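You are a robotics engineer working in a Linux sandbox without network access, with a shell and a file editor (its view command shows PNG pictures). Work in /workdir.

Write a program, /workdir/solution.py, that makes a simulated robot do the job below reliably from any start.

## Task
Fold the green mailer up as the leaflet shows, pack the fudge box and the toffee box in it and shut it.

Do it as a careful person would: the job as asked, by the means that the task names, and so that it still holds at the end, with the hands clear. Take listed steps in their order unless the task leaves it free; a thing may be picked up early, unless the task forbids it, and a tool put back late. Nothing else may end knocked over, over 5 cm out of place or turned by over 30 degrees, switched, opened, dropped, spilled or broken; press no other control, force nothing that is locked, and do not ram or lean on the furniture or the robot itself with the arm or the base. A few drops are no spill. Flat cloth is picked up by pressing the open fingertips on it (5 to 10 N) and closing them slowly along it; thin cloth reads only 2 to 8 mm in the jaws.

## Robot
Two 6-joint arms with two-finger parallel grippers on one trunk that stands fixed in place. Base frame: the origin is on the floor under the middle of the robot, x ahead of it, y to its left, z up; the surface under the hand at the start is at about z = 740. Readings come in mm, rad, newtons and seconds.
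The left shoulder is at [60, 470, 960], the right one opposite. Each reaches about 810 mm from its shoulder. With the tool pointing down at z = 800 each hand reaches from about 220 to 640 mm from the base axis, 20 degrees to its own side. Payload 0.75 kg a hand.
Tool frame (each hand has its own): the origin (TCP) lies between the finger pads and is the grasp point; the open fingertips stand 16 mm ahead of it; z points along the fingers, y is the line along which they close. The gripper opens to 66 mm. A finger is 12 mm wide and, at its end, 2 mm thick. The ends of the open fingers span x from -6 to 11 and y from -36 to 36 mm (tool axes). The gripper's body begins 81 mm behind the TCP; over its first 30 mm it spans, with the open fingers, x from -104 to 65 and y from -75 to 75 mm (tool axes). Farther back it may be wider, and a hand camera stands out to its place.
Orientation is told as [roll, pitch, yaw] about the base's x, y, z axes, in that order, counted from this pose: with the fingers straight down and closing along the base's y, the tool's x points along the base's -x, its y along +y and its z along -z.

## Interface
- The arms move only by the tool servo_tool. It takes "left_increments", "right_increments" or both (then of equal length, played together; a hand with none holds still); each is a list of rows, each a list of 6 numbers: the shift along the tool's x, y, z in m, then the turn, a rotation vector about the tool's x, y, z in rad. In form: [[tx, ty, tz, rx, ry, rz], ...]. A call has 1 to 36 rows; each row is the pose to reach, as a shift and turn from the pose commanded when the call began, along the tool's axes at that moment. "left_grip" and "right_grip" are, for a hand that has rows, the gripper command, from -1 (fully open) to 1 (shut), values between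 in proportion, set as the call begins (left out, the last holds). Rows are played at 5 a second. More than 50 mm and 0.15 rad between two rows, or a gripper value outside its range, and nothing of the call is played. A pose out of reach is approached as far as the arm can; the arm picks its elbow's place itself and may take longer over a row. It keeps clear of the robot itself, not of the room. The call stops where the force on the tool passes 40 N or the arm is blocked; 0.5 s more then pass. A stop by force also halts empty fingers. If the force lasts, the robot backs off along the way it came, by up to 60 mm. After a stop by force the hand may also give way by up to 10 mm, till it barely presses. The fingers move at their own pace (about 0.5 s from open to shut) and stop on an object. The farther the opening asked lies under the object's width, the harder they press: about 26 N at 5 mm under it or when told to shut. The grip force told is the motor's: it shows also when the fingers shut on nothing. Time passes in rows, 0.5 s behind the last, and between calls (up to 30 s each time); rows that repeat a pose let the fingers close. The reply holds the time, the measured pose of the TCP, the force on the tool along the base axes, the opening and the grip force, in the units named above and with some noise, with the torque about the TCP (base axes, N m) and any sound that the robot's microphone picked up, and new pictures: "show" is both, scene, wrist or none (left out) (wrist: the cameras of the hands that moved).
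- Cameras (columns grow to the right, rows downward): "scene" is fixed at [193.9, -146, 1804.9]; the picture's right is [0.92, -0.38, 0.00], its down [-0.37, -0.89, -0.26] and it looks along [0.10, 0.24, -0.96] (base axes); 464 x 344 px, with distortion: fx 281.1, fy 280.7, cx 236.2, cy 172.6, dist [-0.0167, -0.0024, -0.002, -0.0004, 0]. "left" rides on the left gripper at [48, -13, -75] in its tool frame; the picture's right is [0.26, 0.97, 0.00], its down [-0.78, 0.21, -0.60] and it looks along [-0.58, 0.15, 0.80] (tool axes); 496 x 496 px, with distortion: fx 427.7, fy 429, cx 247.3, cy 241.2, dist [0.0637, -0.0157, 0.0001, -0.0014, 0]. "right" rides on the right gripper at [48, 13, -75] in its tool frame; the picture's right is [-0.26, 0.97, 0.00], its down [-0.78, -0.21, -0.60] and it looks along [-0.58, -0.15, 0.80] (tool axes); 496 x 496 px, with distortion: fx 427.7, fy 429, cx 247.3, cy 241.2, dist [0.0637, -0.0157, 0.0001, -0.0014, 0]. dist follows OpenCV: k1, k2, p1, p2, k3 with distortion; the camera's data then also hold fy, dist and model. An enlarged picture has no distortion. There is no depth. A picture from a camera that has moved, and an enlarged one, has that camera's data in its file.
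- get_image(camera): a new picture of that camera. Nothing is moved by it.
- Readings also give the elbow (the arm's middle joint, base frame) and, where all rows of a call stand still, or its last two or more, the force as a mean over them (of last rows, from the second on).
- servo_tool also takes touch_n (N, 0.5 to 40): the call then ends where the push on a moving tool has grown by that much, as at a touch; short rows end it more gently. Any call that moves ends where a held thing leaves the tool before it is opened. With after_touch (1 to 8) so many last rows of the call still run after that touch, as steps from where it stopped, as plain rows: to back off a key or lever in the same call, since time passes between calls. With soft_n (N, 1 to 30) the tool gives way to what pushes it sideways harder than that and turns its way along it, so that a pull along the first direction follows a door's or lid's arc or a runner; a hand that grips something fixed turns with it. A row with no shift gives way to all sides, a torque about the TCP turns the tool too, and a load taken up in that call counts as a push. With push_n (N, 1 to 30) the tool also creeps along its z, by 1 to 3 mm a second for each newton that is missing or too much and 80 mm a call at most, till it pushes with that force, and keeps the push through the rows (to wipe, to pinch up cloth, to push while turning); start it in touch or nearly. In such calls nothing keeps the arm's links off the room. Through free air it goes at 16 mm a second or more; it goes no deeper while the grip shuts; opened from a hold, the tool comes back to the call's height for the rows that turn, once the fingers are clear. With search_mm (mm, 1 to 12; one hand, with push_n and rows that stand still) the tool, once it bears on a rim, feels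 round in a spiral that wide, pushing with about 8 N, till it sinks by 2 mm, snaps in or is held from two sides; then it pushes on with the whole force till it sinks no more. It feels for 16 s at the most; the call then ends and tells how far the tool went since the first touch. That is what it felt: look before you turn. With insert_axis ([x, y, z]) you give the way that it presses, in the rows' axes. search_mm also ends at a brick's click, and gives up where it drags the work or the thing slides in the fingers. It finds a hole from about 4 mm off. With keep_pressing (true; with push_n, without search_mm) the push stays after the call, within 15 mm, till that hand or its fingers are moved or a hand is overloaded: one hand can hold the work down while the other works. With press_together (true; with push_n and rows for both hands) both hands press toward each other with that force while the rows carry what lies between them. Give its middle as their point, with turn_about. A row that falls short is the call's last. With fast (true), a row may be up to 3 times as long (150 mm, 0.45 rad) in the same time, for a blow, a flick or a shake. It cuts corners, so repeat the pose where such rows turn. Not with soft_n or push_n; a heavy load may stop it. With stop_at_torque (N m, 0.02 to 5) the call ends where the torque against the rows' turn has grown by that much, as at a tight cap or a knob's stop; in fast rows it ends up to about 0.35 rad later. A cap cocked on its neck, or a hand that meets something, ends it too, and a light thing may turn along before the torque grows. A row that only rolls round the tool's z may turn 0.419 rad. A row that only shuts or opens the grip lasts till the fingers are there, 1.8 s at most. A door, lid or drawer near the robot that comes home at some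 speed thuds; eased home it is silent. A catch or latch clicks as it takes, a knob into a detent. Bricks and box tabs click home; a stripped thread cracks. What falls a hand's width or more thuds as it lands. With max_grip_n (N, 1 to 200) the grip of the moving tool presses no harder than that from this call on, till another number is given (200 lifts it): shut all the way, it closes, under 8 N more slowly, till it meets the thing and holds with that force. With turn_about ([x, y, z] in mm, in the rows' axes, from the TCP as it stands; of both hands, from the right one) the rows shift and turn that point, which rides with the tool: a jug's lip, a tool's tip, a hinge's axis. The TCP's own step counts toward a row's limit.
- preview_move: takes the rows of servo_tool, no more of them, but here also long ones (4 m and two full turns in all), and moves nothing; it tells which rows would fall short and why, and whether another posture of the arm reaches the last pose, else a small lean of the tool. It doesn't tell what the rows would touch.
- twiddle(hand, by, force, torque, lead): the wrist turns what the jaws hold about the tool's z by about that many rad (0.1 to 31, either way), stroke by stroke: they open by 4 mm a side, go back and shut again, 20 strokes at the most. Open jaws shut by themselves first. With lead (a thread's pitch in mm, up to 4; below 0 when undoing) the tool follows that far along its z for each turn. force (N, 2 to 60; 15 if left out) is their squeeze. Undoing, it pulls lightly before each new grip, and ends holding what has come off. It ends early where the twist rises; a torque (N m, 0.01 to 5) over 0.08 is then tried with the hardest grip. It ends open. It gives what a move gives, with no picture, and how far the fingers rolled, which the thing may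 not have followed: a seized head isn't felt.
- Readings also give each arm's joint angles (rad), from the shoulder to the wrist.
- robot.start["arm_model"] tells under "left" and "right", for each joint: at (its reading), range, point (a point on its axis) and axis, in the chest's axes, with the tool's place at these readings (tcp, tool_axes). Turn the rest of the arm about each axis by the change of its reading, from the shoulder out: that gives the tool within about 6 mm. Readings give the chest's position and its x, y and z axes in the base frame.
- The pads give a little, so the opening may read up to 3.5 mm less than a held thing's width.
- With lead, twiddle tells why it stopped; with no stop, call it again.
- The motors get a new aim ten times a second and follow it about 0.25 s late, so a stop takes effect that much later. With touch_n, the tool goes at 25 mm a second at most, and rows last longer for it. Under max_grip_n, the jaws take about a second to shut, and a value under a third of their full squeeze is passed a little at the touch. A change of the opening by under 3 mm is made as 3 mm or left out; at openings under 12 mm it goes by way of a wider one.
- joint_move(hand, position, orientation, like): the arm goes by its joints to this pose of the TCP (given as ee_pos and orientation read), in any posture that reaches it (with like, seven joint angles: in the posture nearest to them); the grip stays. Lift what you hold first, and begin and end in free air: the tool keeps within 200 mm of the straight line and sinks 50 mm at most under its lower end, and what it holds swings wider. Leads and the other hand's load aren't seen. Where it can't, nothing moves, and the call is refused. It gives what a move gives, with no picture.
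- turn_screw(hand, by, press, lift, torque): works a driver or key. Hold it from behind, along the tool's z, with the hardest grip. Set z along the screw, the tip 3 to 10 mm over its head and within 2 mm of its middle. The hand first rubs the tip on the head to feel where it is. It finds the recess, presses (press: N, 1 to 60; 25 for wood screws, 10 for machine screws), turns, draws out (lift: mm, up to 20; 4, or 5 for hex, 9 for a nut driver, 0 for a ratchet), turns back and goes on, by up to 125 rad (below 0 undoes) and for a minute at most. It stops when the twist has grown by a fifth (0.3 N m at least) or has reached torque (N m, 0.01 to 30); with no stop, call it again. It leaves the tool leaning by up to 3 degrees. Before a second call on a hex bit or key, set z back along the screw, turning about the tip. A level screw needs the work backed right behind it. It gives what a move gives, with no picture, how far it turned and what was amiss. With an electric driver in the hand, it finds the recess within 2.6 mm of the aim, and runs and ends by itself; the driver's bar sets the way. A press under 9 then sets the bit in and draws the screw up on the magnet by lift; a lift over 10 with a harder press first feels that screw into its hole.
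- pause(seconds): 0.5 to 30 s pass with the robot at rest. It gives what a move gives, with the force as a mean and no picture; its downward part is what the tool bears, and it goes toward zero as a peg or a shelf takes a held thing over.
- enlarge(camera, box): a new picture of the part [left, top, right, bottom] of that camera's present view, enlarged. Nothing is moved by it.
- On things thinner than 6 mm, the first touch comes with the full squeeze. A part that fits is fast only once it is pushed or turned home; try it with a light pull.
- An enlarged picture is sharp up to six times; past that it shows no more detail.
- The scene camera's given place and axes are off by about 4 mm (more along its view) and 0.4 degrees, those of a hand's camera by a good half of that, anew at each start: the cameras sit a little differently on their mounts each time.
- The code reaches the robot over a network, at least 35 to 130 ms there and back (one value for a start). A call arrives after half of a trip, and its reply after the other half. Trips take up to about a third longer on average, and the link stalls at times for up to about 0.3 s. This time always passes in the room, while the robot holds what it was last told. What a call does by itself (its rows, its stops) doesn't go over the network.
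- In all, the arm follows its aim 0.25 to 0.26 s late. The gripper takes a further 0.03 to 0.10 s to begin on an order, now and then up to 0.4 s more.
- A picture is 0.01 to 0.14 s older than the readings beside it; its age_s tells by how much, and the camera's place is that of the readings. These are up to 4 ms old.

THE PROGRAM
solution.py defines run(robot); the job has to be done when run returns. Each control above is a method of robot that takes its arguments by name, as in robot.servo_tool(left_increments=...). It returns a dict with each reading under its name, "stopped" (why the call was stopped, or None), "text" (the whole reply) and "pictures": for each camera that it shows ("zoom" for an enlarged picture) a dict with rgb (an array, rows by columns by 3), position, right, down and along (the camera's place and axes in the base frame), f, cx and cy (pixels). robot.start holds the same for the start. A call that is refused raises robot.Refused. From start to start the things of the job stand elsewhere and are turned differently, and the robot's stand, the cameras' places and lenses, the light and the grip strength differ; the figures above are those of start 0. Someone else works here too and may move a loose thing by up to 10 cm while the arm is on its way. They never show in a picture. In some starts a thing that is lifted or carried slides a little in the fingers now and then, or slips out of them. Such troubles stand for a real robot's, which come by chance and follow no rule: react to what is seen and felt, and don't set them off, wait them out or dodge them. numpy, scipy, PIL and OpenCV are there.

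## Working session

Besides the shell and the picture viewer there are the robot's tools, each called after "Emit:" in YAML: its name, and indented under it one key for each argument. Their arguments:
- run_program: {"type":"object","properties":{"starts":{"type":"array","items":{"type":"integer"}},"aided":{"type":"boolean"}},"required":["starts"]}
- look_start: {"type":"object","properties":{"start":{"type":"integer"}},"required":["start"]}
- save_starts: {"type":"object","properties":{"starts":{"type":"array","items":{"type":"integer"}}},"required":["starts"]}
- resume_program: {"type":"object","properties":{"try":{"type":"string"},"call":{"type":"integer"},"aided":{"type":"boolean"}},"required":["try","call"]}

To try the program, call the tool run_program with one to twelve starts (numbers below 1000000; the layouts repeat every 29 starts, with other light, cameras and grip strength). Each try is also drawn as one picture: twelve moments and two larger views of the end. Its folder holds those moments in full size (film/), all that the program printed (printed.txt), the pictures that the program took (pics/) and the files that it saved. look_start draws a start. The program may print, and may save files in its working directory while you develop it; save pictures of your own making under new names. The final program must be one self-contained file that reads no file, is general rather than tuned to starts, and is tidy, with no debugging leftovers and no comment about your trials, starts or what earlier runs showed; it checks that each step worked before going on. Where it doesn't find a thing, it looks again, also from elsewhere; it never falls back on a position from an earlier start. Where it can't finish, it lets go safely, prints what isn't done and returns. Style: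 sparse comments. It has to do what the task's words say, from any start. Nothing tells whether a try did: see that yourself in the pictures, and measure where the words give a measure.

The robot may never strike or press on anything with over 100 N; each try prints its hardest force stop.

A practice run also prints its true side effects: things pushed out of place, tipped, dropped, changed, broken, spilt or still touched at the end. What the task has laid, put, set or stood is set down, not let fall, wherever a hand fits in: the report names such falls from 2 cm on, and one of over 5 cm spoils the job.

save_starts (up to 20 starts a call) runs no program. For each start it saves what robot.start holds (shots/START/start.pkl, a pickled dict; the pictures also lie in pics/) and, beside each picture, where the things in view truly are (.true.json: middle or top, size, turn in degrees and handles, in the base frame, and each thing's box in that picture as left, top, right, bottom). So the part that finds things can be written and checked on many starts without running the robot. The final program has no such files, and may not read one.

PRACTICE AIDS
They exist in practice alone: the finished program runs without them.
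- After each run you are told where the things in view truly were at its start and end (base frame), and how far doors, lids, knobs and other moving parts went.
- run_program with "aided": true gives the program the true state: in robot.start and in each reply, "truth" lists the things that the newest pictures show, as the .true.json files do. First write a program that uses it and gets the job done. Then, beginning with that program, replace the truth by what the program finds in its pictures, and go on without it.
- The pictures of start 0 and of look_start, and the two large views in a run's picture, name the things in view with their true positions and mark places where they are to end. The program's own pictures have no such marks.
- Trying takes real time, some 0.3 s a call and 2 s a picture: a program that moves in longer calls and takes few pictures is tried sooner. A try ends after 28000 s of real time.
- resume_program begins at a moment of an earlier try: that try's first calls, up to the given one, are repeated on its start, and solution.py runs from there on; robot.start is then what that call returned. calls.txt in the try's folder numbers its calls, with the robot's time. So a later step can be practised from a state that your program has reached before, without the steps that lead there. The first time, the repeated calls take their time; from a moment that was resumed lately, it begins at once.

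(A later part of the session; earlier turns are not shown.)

```bash
cd /workdir; ls; wc -l src/*.py
```

```text
dev
dry.sh
dry2.sh
exp
lg.sh
lg2.sh
lg3.sh
mk.sh
mk2.sh
old
pics
runs
shots
solution.py
src
start0
vis
   72 src/a_geom.py
  185 src/b_arm.py
   55 src/c_model.py
  319 src/d_see.py
  219 src/e_hands.py
  367 src/f_fold.py
  182 src/g_pack.py
 1399 total
```

```bash
cd /workdir; cat src/a_geom.py src/b_arm.py
```

```text
"""Folds a roll-end mailer, packs two sweets boxes in it and shuts it.

Lengths are in mm and angles in degrees, except for joint angles (rad). The mailer's frame has its
origin under the middle of the base, u (x) toward the lid and v (y) to the left.
"""
import re

import cv2
import numpy as np
from scipy.spatial import cKDTree
from scipy.spatial.transform import Rotation

TABLE = 740.0
DOWN = np.diag([-1.0, 1.0, -1.0])
inv = np.linalg.inv
norm = np.linalg.norm


def sin(a):
    return np.sin(np.radians(a))


def cos(a):
    return np.cos(np.radians(a))


def rot(vector):
    return cv2.Rodrigues(np.asarray(vector, float))[0]


def rotvec(R):
    return Rotation.from_matrix(R).as_rotvec()


def rx(a):
    return rot([np.radians(a), 0, 0])


def ry(a):
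    return rot([0, np.radians(a), 0])


def rz(a):
    return rot([0, 0, np.radians(a)])


def pose(p, R=np.eye(3)):
    T = np.eye(4)
    T[:3, :3], T[:3, 3] = R, p
    return T


def apply(T, points):
    return np.asarray(points, float) @ T[:3, :3].T + T[:3, 3]


def blend(A, B, s):
    return pose(A[:3, 3] * (1 - s) + B[:3, 3] * s, A[:3, :3] @ rot(rotvec(A[:3, :3].T @ B[:3, :3]) * s))


def wrap(a, period=360):
    return (a + period / 2) % period - period / 2


def yaw_of(T):
    return np.degrees(np.arctan2(T[1, 0], T[0, 0]))


def on_table(x, y, yaw):
    return pose([x, y, TABLE], rz(yaw))


UPPER_ARM, FOREARM, HAND, ELBOW_BEND = 305.9, 300.0, 199.7, 0.196
STIFFNESS = np.array([137.0, 270.0, 270.0, 100.0, 120.0, 50.0])
TIP = np.array([1.5, 0.0, 16.0])
OPEN = 66.0


def at(p, R, point=TIP):
    """The tool pose that puts a point of the tool at p."""
    return pose(np.asarray(p, float) - R @ point, R)


class Arm:
    """One arm's kinematics, with its calibration and the state of its joints' friction."""

    def __init__(self, name, reply):
        self.name = name
        self.side = 1 if name == "left" else -1
        self.shoulder = np.array([60.0, 470.0 * self.side, 960.0])
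        self.offsets = np.zeros(6)
        self.mount = np.eye(4)
        self.trend = np.zeros(6)
        self.grip = -1.0
        self.read(reply)
        self.command = self.reading
        self.goal = self.pose

    def read(self, reply):
        by_joints = self.fk(np.delete(reply[self.name + "_joint angles"], 2))
        told = Rotation.from_euler("xyz", reply[self.name + "_orientation"]).as_matrix() @ DOWN
        self.reading = pose(reply[self.name + "_ee_pos"], blend(by_joints, pose([0, 0, 0], told), 0.4)[:3, :3])
        self.joints = self.ik(self.reading)
        self.gap = reply[self.name + "_finger_gap"]
        self.force = np.array(reply[self.name + "_force"])

    @property
    def pose(self):
        return self.fk(self.joints + self.offsets)

    @property
    def tip(self):
        return apply(self.pose, TIP)

    def links(self, q):
        waist = rot([0, 0, -self.side * q[0]])
        elbow = self.shoulder + waist @ rot([0, q[1] + ELBOW_BEND, 0]) @ [0, 0, UPPER_ARM]
        fore = waist @ rot([0, q[1] + q[2], 0])
        R = fore @ rot([0, 0, -self.side * q[3]]) @ rot([0, q[4], 0]) @ rot([0, 0, -self.side * q[5]])
        return elbow, elbow + fore[:, 2] * FOREARM, R

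    def fk(self, q):
        _, wrist, R = self.links(q)
        return pose(wrist + R[:, 2] * HAND, R)

    def ik(self, T):
        w = T[:3, 3] - T[:3, 2] * HAND - self.shoulder
        waist = np.arctan2(w[1], w[0])
        bend = np.arccos(np.clip((w @ w - UPPER_ARM**2 - FOREARM**2) / (2 * UPPER_ARM * FOREARM), -1, 1))
        lean = np.arctan2(np.hypot(w[0], w[1]), w[2]) - np.arctan2(
            FOREARM * np.sin(bend), UPPER_ARM + FOREARM * np.cos(bend))
        W = (rot([0, 0, waist]) @ rot([0, lean + bend, 0])).T @ T[:3, :3]
        s = -self.side
        return np.array([s * waist, lean - ELBOW_BEND, bend + ELBOW_BEND, s * np.arctan2(W[1, 2], W[0, 2]),
                         np.arccos(np.clip(W[2, 2], -1, 1)), s * np.arctan2(W[2, 1], -W[2, 0])])

    def lead(self, q):
        """How far the command has to lie ahead of each joint, against sag and friction."""
        elbow, wrist, R = self.links(q)
        outward = rot([0, 0, -self.side * q[0]])[:, 0]
        weighted = 0.9 * elbow + 1.5 * wrist + 0.9 * (wrist + R @ [-10, 0, 75]) - 3.3 * self.shoulder
        load = 9.81e-3 * weighted @ outward
        sag = np.array([0, -0.83 + 0.105 * load, -0.05, 0, 0.1, 0])
        play = np.array([0.16, 0.3 + 0.065 * load, 0.42, 0.2, 0.25, 0.2])
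        return np.radians(play * self.trend - sag)

    def command_for(self, target):
        q = self.ik(target) - self.offsets
        change = wrap(np.degrees(q - self.expected))
        self.trend = np.where(np.abs(change) > 0.05, np.sign(change), self.trend)
        self.expected = np.where(np.abs(change) > 0.05, q, self.expected)
        return self.fk(q + self.lead(q))

    def bearing(self, T, force):
        """The goal at which fingertips that are stopped at pose T exert this force."""
        q, tip = self.ik(T), apply(T, TIP)
        torques = np.array([(apply(self.fk(q + d), TIP) - tip) @ force for d in 1e-3 * np.eye(6)])
        return self.fk(q + torques / STIFFNESS)


def divided(starts, ends, mm, degrees, least=1):
    """Even rows from {arm: pose} to {arm: pose}."""
    ways = [inv(starts[a]) @ ends[a] for a in ends]
    n = max(max(norm(T[:3, 3]) / mm, np.degrees(norm(rotvec(T[:3, :3]))) / degrees, least, 1) for T in ways)
    n = int(np.ceil(n - 1e-6))
    return [{a: blend(starts[a], ends[a], (i + 1) / n) for a in ends} for i in range(n)]


class Setback(Exception):
    """Something did not go as planned."""


class Motion:
    """Moves the hands along true poses in the base frame."""

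    def __init__(self, robot):
        self.robot = robot
        self.reply = robot.start
        self.clicks = 0
        self.left, self.right = self.arms = Arm("left", robot.start), Arm("right", robot.start)

    def other(self, arm):
        return self.right if arm is self.left else self.left

    def take(self, reply):
        self.reply = reply
        self.clicks += sum(line.count("click") for line in reply["text"].splitlines() if "heard" in line)
        for arm in self.arms:
            arm.read(reply)
        return reply

    def wait(self, seconds):
        self.take(self.robot.pause(seconds=seconds))

    def move(self, paths, step=30, turn=7, rest=0, gap=None, **options):
        """Plays {arm: list of poses} at so many mm and degrees a row, with the fingers set to gap."""
        for arm in paths:
            arm.expected = arm.joints
            if gap is not None:
                arm.grip = 1 - 2 * min(gap, OPEN) / OPEN
        goals, rows = {a: a.goal for a in paths}, []
        for i in range(max(map(len, paths.values()))):
            ends = {a: p[min(i, len(p) - 1)] for a, p in paths.items()}
            swing = max(np.abs(wrap(np.degrees(a.ik(ends[a]) - a.ik(goals[a])))).max() for a in paths)
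            rows += [{a: a.command_for(T) for a, T in row.items()}
                     for row in divided(goals, ends, step, turn, int(np.ceil(swing / 10)))]
            goals = ends
        self.play(rows + rows[-1:] * rest, options)
        for arm in paths:
            arm.goal = goals[arm]

    def play(self, rows, options):
        starts = [{a: a.command for a in rows[0]}] + rows
        rows = [row for a, b in zip(starts, rows) for row in divided(a, b, 49, 8.5)]
        for first in range(0, len(rows), 36):
            chunk, arguments = rows[first:first + 36], dict(options)
            for arm in chunk[0]:
                steps = [inv(arm.command) @ row[arm] for row in chunk]
                arguments[arm.name + "_increments"] = [[*(T[:3, 3] / 1000), *rotvec(T[:3, :3])] for T in steps]
                arguments[arm.name + "_grip"] = arm.grip
            stopped = self.take(self.robot.servo_tool(**arguments))["stopped"]
            if stopped:
                return self.recover(stopped, rows[first:], options)
            for arm in chunk[0]:
                arm.command = chunk[-1][arm]

    def recover(self, stopped, rows, options):
        """A stop makes both arms go slack. Card that merely springs off a finger is no reason to give up."""
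        commands = {arm: arm.command for arm in self.arms}
        for arm in self.arms:
            arm.command = arm.reading
        row = re.search(r"row (\d+)", stopped)
        if "left the tool" in stopped and row and all(arm.gap > 0.8 for arm in rows[0] if arm.name + " hand" in stopped):
            return self.play([{**commands, **r} for r in rows[min(int(row[1]), len(rows)) - 1:]], options)
        for arm in self.arms:
            arm.goal = arm.pose
        raise Setback(stopped)

    def travel(self, paths, **options):
        """Like move, but evenly in the joints, so that no wrist is wound past its limit."""
        dense = {}
        for arm, path in paths.items():
            q, dense[arm] = arm.ik(arm.goal), []
            for end in map(arm.ik, path):
                n = int(np.max(np.abs(end - q) / [0.07, 0.07, 0.07, 0.13, 0.13, 0.13])) + 1
                dense[arm] += [arm.fk(q + (end - q) * (i + 1) / n) for i in range(n)]
                q = end
        self.move(dense, step=45, turn=8, **options)

    def settle(self, arm):
        """Brings a hand that stands in free air onto its goal."""
        for _ in range(2):
            if norm(arm.tip - apply(arm.goal, TIP)) > 2:
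                self.move({arm: [arm.goal]}, rest=1)

    def fingers(self, arm, gap, **options):
        self.move({arm: [arm.goal]}, gap=gap, rest=3, **options)
```

```bash
cd /workdir; cat src/c_model.py src/d_see.py
```

```text
CARD = 2.6
FRONT_U, BACK_U, LID_U, TUCK_U = -66.5, 66.5, 135.6, 265.1
EAR_V, OUTER_V, TOP_V, INNER_V, WING_V = 105.0, 108.3, 177.4, 184.2, 96.8


def mirrored(half):
    return half + [(u, -v) for u, v in half[::-1] if v]


def make_panels():
    """name: (parent, a point of the crease, its axis, outline), all in the flat blank."""
    panels = {
        "base": (None, None, None, mirrored([(BACK_U, OUTER_V), (FRONT_U, OUTER_V)])),
        "front": ("base", (FRONT_U, 0), (0, 1), mirrored(
            [(FRONT_U, 105.3), (-135.3, 105.3), (-135.3, 11), (-127.5, 7.8), (-124.3, 0)])),
        "back": ("base", (BACK_U, 0), (0, -1), mirrored([(LID_U, 105.3), (BACK_U, 105.3)])),
        "lid": ("back", (LID_U, 0), (0, -1), mirrored([(TUCK_U, 97.5), (LID_U, 97.5)])),
        "tuck": ("lid", (TUCK_U, 0), (0, -1), mirrored(
            [(327.3, 72), (325.8, 79.7), (321.4, 86.1), (315, 90.5), (307.3, 92), (TUCK_U, 92)])),
    }
    ear = [(133, EAR_V), (130.6, 142), (117.2, 166.9), (73.2, 166.9), (69.6, 163.4), (69.6, EAR_V)]
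    for s, side in ((1, "left"), (-1, "right")):
        for name, parent, v, outline in (
                ("front ear", "front", EAR_V, [(-u, v) for u, v in ear]),
                ("back ear", "back", EAR_V, ear),
                ("outer", "base", OUTER_V, [(67.8, OUTER_V), (67.8, TOP_V), (-67.8, TOP_V), (-67.8, OUTER_V)]),
                ("top", side + " outer", TOP_V, [(63.7, TOP_V), (63.4, INNER_V), (-63.4, INNER_V), (-63.7, TOP_V)]),
                ("inner", side + " top", INNER_V, [
                    (63.4, INNER_V), (60.7, 250.5), (47, 250.5), (45, 253.3), (25, 253.3), (23, 250.5), (-23, 250.5),
                    (-25, 253.3), (-45, 253.3), (-47, 250.5), (-60.7, 250.5), (-63.4, INNER_V)]),
                ("wing", "lid", WING_V, [
                    (257.9, WING_V), (236.9, 156.4), (192.5, 156.4), (177.8, 147), (163.6, 136.4), (153, 126.7),
                    (144.5, 116.6), (139.4, 106.7), (137.4, WING_V)])):
            panels[f"{side} {name}"] = (parent, (0, s * v), (s, 0), [(u, s * w) for u, w in outline])
    return panels


PANELS = make_panels()


def unfold(angles):
    """Where each panel is carried by the given crease angles, in the mailer's frame."""
    frames = {}
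    for name, (parent, point, axis, _) in PANELS.items():
        if parent is None:
            frames[name] = np.eye(4)
        else:
            R, p = rot(np.radians(angles.get(name, 0.0)) * np.array([*axis, 0])), np.array([*point, CARD / 2])
            frames[name] = frames[parent] @ pose(p - R @ p, R)
    return frames




BOXES = {"toffee": (105.0, 48.0, 20.0), "fudge": (120.0, 52.0, 22.0)}


SLOTS = [np.array([(21.4, 99.4), (48.4, 99.4), (48.4, 103.6), (21.4, 103.6)]) * (a, b) for a in (1, -1) for b in (1, -1)]
CORNERS = [np.c_[outline, np.full(len(outline), CARD)] for *_, outline in PANELS.values()]
CHART_ORIGIN = np.array([-140, -260])
WOOD = np.array([1.14, 1.0, 0.79])
SLACK = [1.2, 1.2, 1.2, 0.3, 0.3, 0.3]
RANGES = {"front": (0, 110), "back": (0, 110), "lid": (-48, 95), "tuck": (-8, 110), "ear": (-20, 130),
          "outer": (0, 100), "top": (0, 95), "inner": (0, 115), "wing": (-12, 110)}


def make_chart():
    """A map of the flat blank that tells, for each mm, the panel's number."""
    chart = np.full((520, 475), -1, np.int16)
    for i, loop in [(i, c[:, :2]) for i, c in enumerate(CORNERS)] + [(-1, slot) for slot in SLOTS]:
        cv2.fillPoly(chart, [np.int32((loop - CHART_ORIGIN) * 16)], i, shift=4)
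    return chart


def make_rim():
    """Points along all outlines, as the panel's number, the place and the outward direction."""
    rows = []
    for i, loop, sense in [(i, c[:, :2], 1) for i, c in enumerate(CORNERS)] + [(0, slot, -1) for slot in SLOTS]:
        sense *= np.sign(cv2.contourArea(np.float32(loop), True))
        for a, b in zip(loop, np.roll(loop, -1, 0)):
            n, (du, dv) = int(norm(b - a) / 4) + 1, sense * (b - a) / norm(b - a)
            rows += [(i, *(a + (b - a) * (k + 0.5) / n), dv, -du, 0) for k in range(n)]
    rows = np.array(rows)
    return rows[:, 0].astype(int), rows[:, 1:3], rows[:, 3:]


CHART = make_chart()
RIM_PANEL, RIM_POINT, RIM_OUTWARD = make_rim()


def placed(frame, angles):
    return frame @ np.array(list(unfold(angles).values()))


def surprise(change):
    """How much evidence it takes to believe in such a change."""
    return 25 * change**2 / (change**2 + 100)


def each(T, points):
    return np.einsum("nij,nj->ni", T[:, :3, :3], points) + T[:, :3, 3]


def nudge(v):
    return pose(v[:3], rot(np.radians(v[3:6])))


def pick_at(image, xy):
    x, y = np.rint(xy).astype(int).T
    return image[y.clip(0, image.shape[0] - 1), x.clip(0, image.shape[1] - 1)]


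def disc(radius):
    return cv2.getStructuringElement(cv2.MORPH_ELLIPSE, (2 * radius + 1, 2 * radius + 1))


class View:
    """A picture without distortion, and its camera."""

    def __init__(self, picture, shrink=1):
        K = np.array([[picture["f"], 0, picture["cx"]], [0, picture.get("fy", picture["f"]), picture["cy"]], [0, 0, 1]])
        self.rgb, self.focal, self.centre = picture["rgb"], K.diagonal()[:2] / shrink, (K[:2, 2] + 0.5) / shrink - 0.5
        if "dist" in picture:
            grid = cv2.initUndistortRectifyMap(K, np.array(picture["dist"]), None, K, self.rgb.shape[1::-1], cv2.CV_32F)
            self.rgb = cv2.remap(self.rgb, *grid, cv2.INTER_LINEAR, borderMode=cv2.BORDER_REPLICATE)
        self.rgb = cv2.resize(np.float32(self.rgb), None, fx=1 / shrink, fy=1 / shrink, interpolation=cv2.INTER_AREA)
        self.size = np.array(self.rgb.shape[1::-1])
        axes = Rotation.from_matrix(np.stack([picture["right"], picture["down"], picture["along"]], 1))
        self.place = pose(picture["position"], axes.as_matrix())

    def pixels(self, points):
        return points[:, :2] / np.maximum(points[:, 2:], 1) * self.focal + self.centre

    def project(self, points):
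        return self.pixels(apply(inv(self.place), points))

    def shows(self, xy):
        return np.all((xy > 2) & (xy < self.size - 3), axis=1)

    def from_above(self, image, plane, half, mm):
        """Resamples an image onto a square around the origin of a plane. Rows run along its y."""
        K = np.array([[self.focal[0], 0, self.centre[0]], [0, self.focal[1], self.centre[1]], [0, 0, 1]])
        H = K @ (inv(self.place) @ plane)[:3, [0, 1, 3]] @ [[mm, 0, -half], [0, mm, -half], [0, 0, 1]]
        size = int(2 * half / mm) + 1
        return cv2.warpPerspective(image, H, (size, size), flags=cv2.INTER_LINEAR | cv2.WARP_INVERSE_MAP)

    def mark(self, gains):
        """Finds the green card and its edges. Dark parts may hide card and tell nothing."""
        red, green, blue = cv2.split(cv2.GaussianBlur(self.rgb * gains, (0, 0), 0.9))
        total = red + green + blue + 20
        hue = (green - red) / total
        card = (hue > 0.075) & (green - blue > 0.025 * total)
        clear = (hue < 0.02) & ((total > 440) | (total > 180) & (red - blue > 0.07 * total))
        hidden = cv2.dilate(cv2.morphologyEx(np.uint8(~card & ~clear), cv2.MORPH_OPEN, disc(3)), disc(2))
        self.card = np.float32(card) - clear
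        slopes = [cv2.Sobel(red - green, -1, *axis) for axis in ((1, 0), (0, 1))]
        y, x = np.nonzero(cv2.Canny(*np.int16(slopes), 16, 28, L2gradient=True) * (1 - hidden))
        xy, outward = np.c_[x, y], np.c_[slopes[0][y, x], slopes[1][y, x]]
        outward /= norm(outward, axis=1)[:, None]
        inside, outside = xy - 2.5 * outward, xy + 1.5 * outward
        contrast = pick_at(total, outside) / pick_at(total, inside)
        ends = (pick_at(hue, inside) - pick_at(hue, outside) > 0.07) | (contrast < 0.55)
        amid = cv2.morphologyEx(np.uint8(card), cv2.MORPH_CLOSE, disc(9))
        printed = (contrast > 1.15) & (pick_at(hue, outside) > -0.015) & (pick_at(amid, outside) > 0)
        keep = pick_at(card, inside) & ends & ~printed & self.shows(xy)
        self.edges, self.outward = xy[keep][::2], outward[keep][::2]
        card[y[keep], x[keep]] = False
        self.in_clear, self.in_card = (cv2.distanceTransform(np.uint8(m), cv2.DIST_L2, 3) for m in (clear, card))
        return self

    def rim(self, panels):
        """Where this camera sees green end. panels are their poses relative to it."""
        eyes = inv(panels)[:, :3, 3]
        faces = CARD * (eyes[:, 2] > CARD / 2)
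        local = np.c_[RIM_POINT, faces[RIM_PANEL]]
        points = each(panels[RIM_PANEL], local)
        i = np.flatnonzero(self.shows(self.pixels(points)) & (points[:, 2] > 20))
        beyond = each(panels[RIM_PANEL[i]], local[i] + 1.6 * RIM_OUTWARD[i])
        rays = beyond @ panels[:, :3, :3]
        way = (faces - eyes[:, 2])[:, None] / (rays[..., 2] + 1e-9)
        hits = pick_at(CHART, (eyes[:, None, :2] + way[..., None] * rays[..., :2] - CHART_ORIGIN).reshape(-1, 2))
        hits = (hits.reshape(way.shape) == np.arange(len(panels))[:, None]) & (way > 0)
        free = ~np.any(hits & (way < 1 + 5 / norm(beyond, axis=1)), axis=0)
        cut_shows = np.sum((eyes[RIM_PANEL[i]] - local[i]) * RIM_OUTWARD[i], axis=1) > 0.25 * norm(beyond, axis=1)
        behind = hits.any(axis=0)
        near, far = i[free], i[free & cut_shows & behind]
        i, sense = np.r_[near, far], np.r_[np.ones(len(near)), -np.ones(len(far))]
        plain = np.r_[~behind[free], np.ones(len(far), bool)]
        index = RIM_PANEL[i]
        local = np.c_[RIM_POINT[i], CARD / 2 + sense * (faces[index] - CARD / 2)]
        points = each(panels[index], local)
        along = each(panels[index], local + np.cross([0, 0, 1], RIM_OUTWARD[i])) - points
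        outward = np.cross(points, along)[:, :2] * (local[:, 2:] - CARD / 2)
        return index, local, points, outward / norm(outward, axis=1)[:, None], plain

    def match(self, panels, reach):
        """Pairs each edge in the picture with the nearest like part of the outlines."""
        index, local, points, outward, plain = self.rim(panels)
        xy, per_mm = self.pixels(points), self.focal[0] / points[:, 2]
        off, on = (np.clip((pick_at(m, xy) - 1) / per_mm / 2 - 0.75, 0, 1) for m in (self.in_clear, self.in_card))
        self.astray = np.sum(1.5 * off + 0.7 * on * plain)
        if not len(index) or not len(self.edges):
            return index[:0], local[:0], outward[:0], outward[:0]
        weight = 1.5 * reach * np.median(per_mm)
        far, j = cKDTree(np.c_[xy, weight * outward]).query(np.c_[self.edges, weight * self.outward])
        good = far < (reach + 1.5) * per_mm[j]
        return index[j[good]], local[j[good]], (self.edges[good] - self.centre) / self.focal, outward[j[good]]

    def agreement(self, panels):
        return np.sum(1 / (1 + (misses(panels, self.match(panels, 8)) / 2.5)**2)) - self.astray


def white_balance(views):
    """The gains that give the table top its known colour."""
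    table = np.array([(x, y, TABLE) for x in range(200, 600, 5) for y in range(-500, 500, 5)])
    colours = np.vstack([pick_at(v.rgb, xy[v.shows(xy)]) for v in views for xy in [v.project(table)]])
    wood = np.median(colours[colours[:, 0] >= np.percentile(colours[:, 0], 80)], axis=0)
    return np.float32(WOOD * wood[1] / wood)


def misses(panels, pairs):
    index, local, rays, outward = pairs
    points = each(panels[index], local)
    return np.sum((points[:, :2] - rays * points[:, 2:]) * outward, axis=1)


def fit(views, layout, spread, reaches):
    """Finds the unknowns, of the given spread, with which layout() lays the panels onto the views' edges."""
    z, n = np.zeros(len(spread)), len(spread)
    for reach in reaches:
        pairs = [view.match(panels, reach) for view, panels in zip(views, layout(z * spread))]
        r, *moved = [np.concatenate(list(map(misses, layout((z + d) * spread), pairs)))
                     for d in 0.01 * np.eye(n + 1, n, -1)]
        J, step = 100 * (np.array(moved) - r), np.zeros(n)
        for _ in range(4):
            weighted = J / (1 + (2.5 * (r + step @ J) / reach)**2)**2 / (1.5 + 0.3 * reach)**2
            step = -np.linalg.solve(weighted @ J.T + np.eye(n), weighted @ r + z)
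        z += step
    return z * spread


def search(view, frame, angles, reach, turns):
    """Slides and turns the mailer's shadow on the table until it covers the green."""
    mm, half = 4, 400
    floor = pose(frame[:3, 3])
    green = view.from_above(view.card, floor, half + reach, mm)
    eye = view.place[:3, 3] - floor[:3, 3]
    shifts = np.arange(-reach, reach + 1, mm)
    best = -np.inf, frame
    for turn in turns:
        turned = frame @ pose([0, 0, 0], rz(turn))
        shadow = np.zeros((2 * half // mm + 1,) * 2, np.float32)
        for T, corners in zip(placed(inv(floor) @ turned, angles), CORNERS):
            p = apply(T, corners) - eye
            cv2.fillPoly(shadow, [np.int32((eye[:2] - p[:, :2] * eye[2] / p[:, 2:] + half) * 16 / mm)], 1, shift=4)
        scores = cv2.matchTemplate(green, shadow, cv2.TM_CCORR) - 0.4 * np.hypot(*np.meshgrid(shifts, shifts))
        _, score, _, (i, j) = cv2.minMaxLoc(scores - abs(turn))
        if score > best[0]:
            best = score, pose([shifts[i], shifts[j], 0]) @ turned
    return best[1]


def label(name, turn):
    """A template for the thin frame that is printed on a sweets box."""
    length, width, _ = BOXES[name]
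    x, y = np.meshgrid(*[np.arange(-68, 69)] * 2)
    off = np.maximum(np.abs(x * cos(turn) + y * sin(turn)) - length / 2,
                     np.abs(y * cos(turn) - x * sin(turn)) - width / 2) + 4.1
    line, margin = np.exp(-off**2 / 1.5), 1.0 * ((np.abs(off) > 2.2) & (off < 3.4) & (off > -6))
    return np.float32(line / line.sum() - margin / margin.sum())


def find_label(name, view, gains, centre, reach):
    """How much of a box's frame shows within reach of a point on its underside, and where the box lies."""
    top = pose(np.add(centre, [0, 0, BOXES[name][2]]))
    rgb = view.from_above(cv2.GaussianBlur(view.rgb * gains, (0, 0), 0.6), top, reach + 68, 1) + 8
    paper = cv2.morphologyEx(rgb, cv2.MORPH_OPEN if name == "fudge" else cv2.MORPH_CLOSE, disc(3))
    red = paper[..., 0] > 1.45 * paper[..., 1]
    ink = np.clip(np.abs(np.log(rgb[..., 1] / paper[..., 1])) * 9 - 0.4, 0, 1) * (red == (name == "fudge"))

    def match(turn):
        _, score, _, (x, y) = cv2.minMaxLoc(cv2.matchTemplate(ink, label(name, turn), cv2.TM_CCORR))
        return score, turn, x - reach, y - reach

    rough = max(map(match, range(0, 180, 3)))[1]
    score, turn, x, y = max(map(match, rough + np.arange(-2, 2.1, 0.5)))
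    return score, pose(np.add(centre, [x, y, 0]), rz(turn))


class Sight(Motion):
    """Keeps track of where the mailer is and how far each crease is bent."""

    def __init__(self, robot):
        super().__init__(robot)
        self.angles = {name: 0.0 for name in list(PANELS)[1:]}
        self.frame = on_table(300, 0, 0)
        self.scene, self.scene_mount = View(robot.start["pictures"]["scene"]), np.eye(4)
        self.gains = {"scene": white_balance([self.scene])}

    def scene_view(self, points, margin):
        xy = self.scene.project(points)
        margin *= self.scene.focal[0] / norm(points.mean(axis=0) - self.scene.place[:3, 3])
        box = np.r_[np.maximum(xy.min(axis=0) - margin, 0), np.minimum(xy.max(axis=0) + margin, self.scene.size)]
        view = View(self.robot.enlarge(camera="scene", box=[int(x) for x in box])["pictures"]["zoom"])
        view.place = view.place @ self.scene_mount
        return view

    def mailer_view(self):
        corners = np.vstack(list(map(apply, placed(self.frame, self.angles), CORNERS)))
        return self.scene_view(corners, 50).mark(self.gains["scene"])

    def hand_view(self, arm, shrink=2):
        view = View(self.robot.get_image(camera=arm.name)["pictures"][arm.name], shrink)
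        view.arm, view.joints, view.in_hand = arm, arm.joints, inv(arm.reading) @ view.place
        view.place = arm.pose @ view.in_hand @ arm.mount
        return view

    def refine(self, views, frame, angles, loose, reaches):
        """Fits the mailer's place and the bent creases. Hand cameras get some slack of their own."""
        names = [name for name in angles if name in loose or angles[name]]
        spread = np.r_[5, 5, 2, [8 if name in loose else 1.2 for name in names], np.tile(SLACK, len(views) - 1)]

        def unpack(z):
            return frame @ pose([*z[:2], 0], rz(z[2])), {**angles, **{n: angles[n] + d for n, d in zip(names, z[3:])}}

        def places(z):
            return [views[0].place] + [v.place @ nudge(d) for v, d in zip(views[1:], z[3 + len(names):].reshape(-1, 6))]

        z = fit(views, lambda z: inv(np.array(places(z)))[:, None] @ placed(*unpack(z)), spread, reaches)
        score = sum(view.agreement(inv(place) @ placed(*unpack(z))) for view, place in zip(views, places(z)))
        return score, *unpack(z)

    def scan(self, views, frame, angles, name, guess):
        """The angle of one crease that agrees best with the views."""
        def score(a):
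            panels = placed(frame, {**angles, name: a})
            return sum(v.agreement(inv(v.place) @ panels) for v in views) - surprise(a - guess)

        return max([guess, angles[name], *range(*RANGES[name.split()[-1]], 4)], key=score)

    def track(self, views, expected):
        def merit(found):
            score, frame, angles = found
            moved = norm(frame[:3, 3] - self.frame[:3, 3])
            return score - 1.5 * surprise(moved / 2) - sum(surprise(angles[name] - a) for name, a in expected.items())

        guesses = [{**self.angles, **expected}] + [dict(self.angles)] * bool(expected)
        _, frame, angles = max((self.refine(views, frame, angles, expected, (10, 6)) for angles in guesses for frame in (
            self.frame, search(views[0], self.frame, angles, 120, range(-24, 25, 4)))), key=merit)
        trials = [dict(guesses[0])]
        for angles in guesses if expected else ():
            for name in [*expected] * min(len(expected), 2):
                angles[name] = self.scan(views, frame, angles, name, expected[name])
            trials.append(angles)
        _, self.frame, self.angles = max((self.refine(views, frame, a, expected, (6, 4, 3)) for a in trials), key=merit)

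    def adjust(self, scene_views, wrist_views):
        """Finds the arms' joint errors and the cameras' true places from views of the flat blank."""
        def layout(z):
            panels, errors = placed(self.frame @ pose([*z[:2], 0], rz(z[2])), self.angles), dict(zip(self.arms, z[9:].reshape(2, 12)))
            places = [v.place @ inv(self.scene_mount) @ nudge(z[3:9]) for v in scene_views]
            places += [v.arm.fk(v.joints + np.radians(errors[v.arm][:6])) @ v.in_hand @ nudge(errors[v.arm][6:])
                       for v in wrist_views]
            return inv(np.array(places))[:, None] @ panels

        spread = np.r_[15, 15, 3, 3, 3, 5, 0.3, 0.3, 0.3, [1, 1, 1, 2, 2, 4, 1.5, 1.5, 1.5, 0.2, 0.2, 0.2] * 2]
        z = fit(scene_views + wrist_views, layout, spread, (30, 30, 20, 12, 8, 5, 3, 3))
        q = [v.agreement(p) / max(len(v.edges), 1) for v, p in zip(scene_views + wrist_views, layout(z))]
        self.frame, self.scene_mount = self.frame @ pose([*z[:2], 0], rz(z[2])), nudge(z[3:9])
        for arm, errors in zip(self.arms, z[9:].reshape(2, 12)):
            goal = arm.ik(arm.goal) - arm.offsets
            arm.offsets, arm.mount = np.radians(errors[:6]), nudge(errors[6:])
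            arm.goal = arm.fk(goal + arm.offsets)
        return z, q
```

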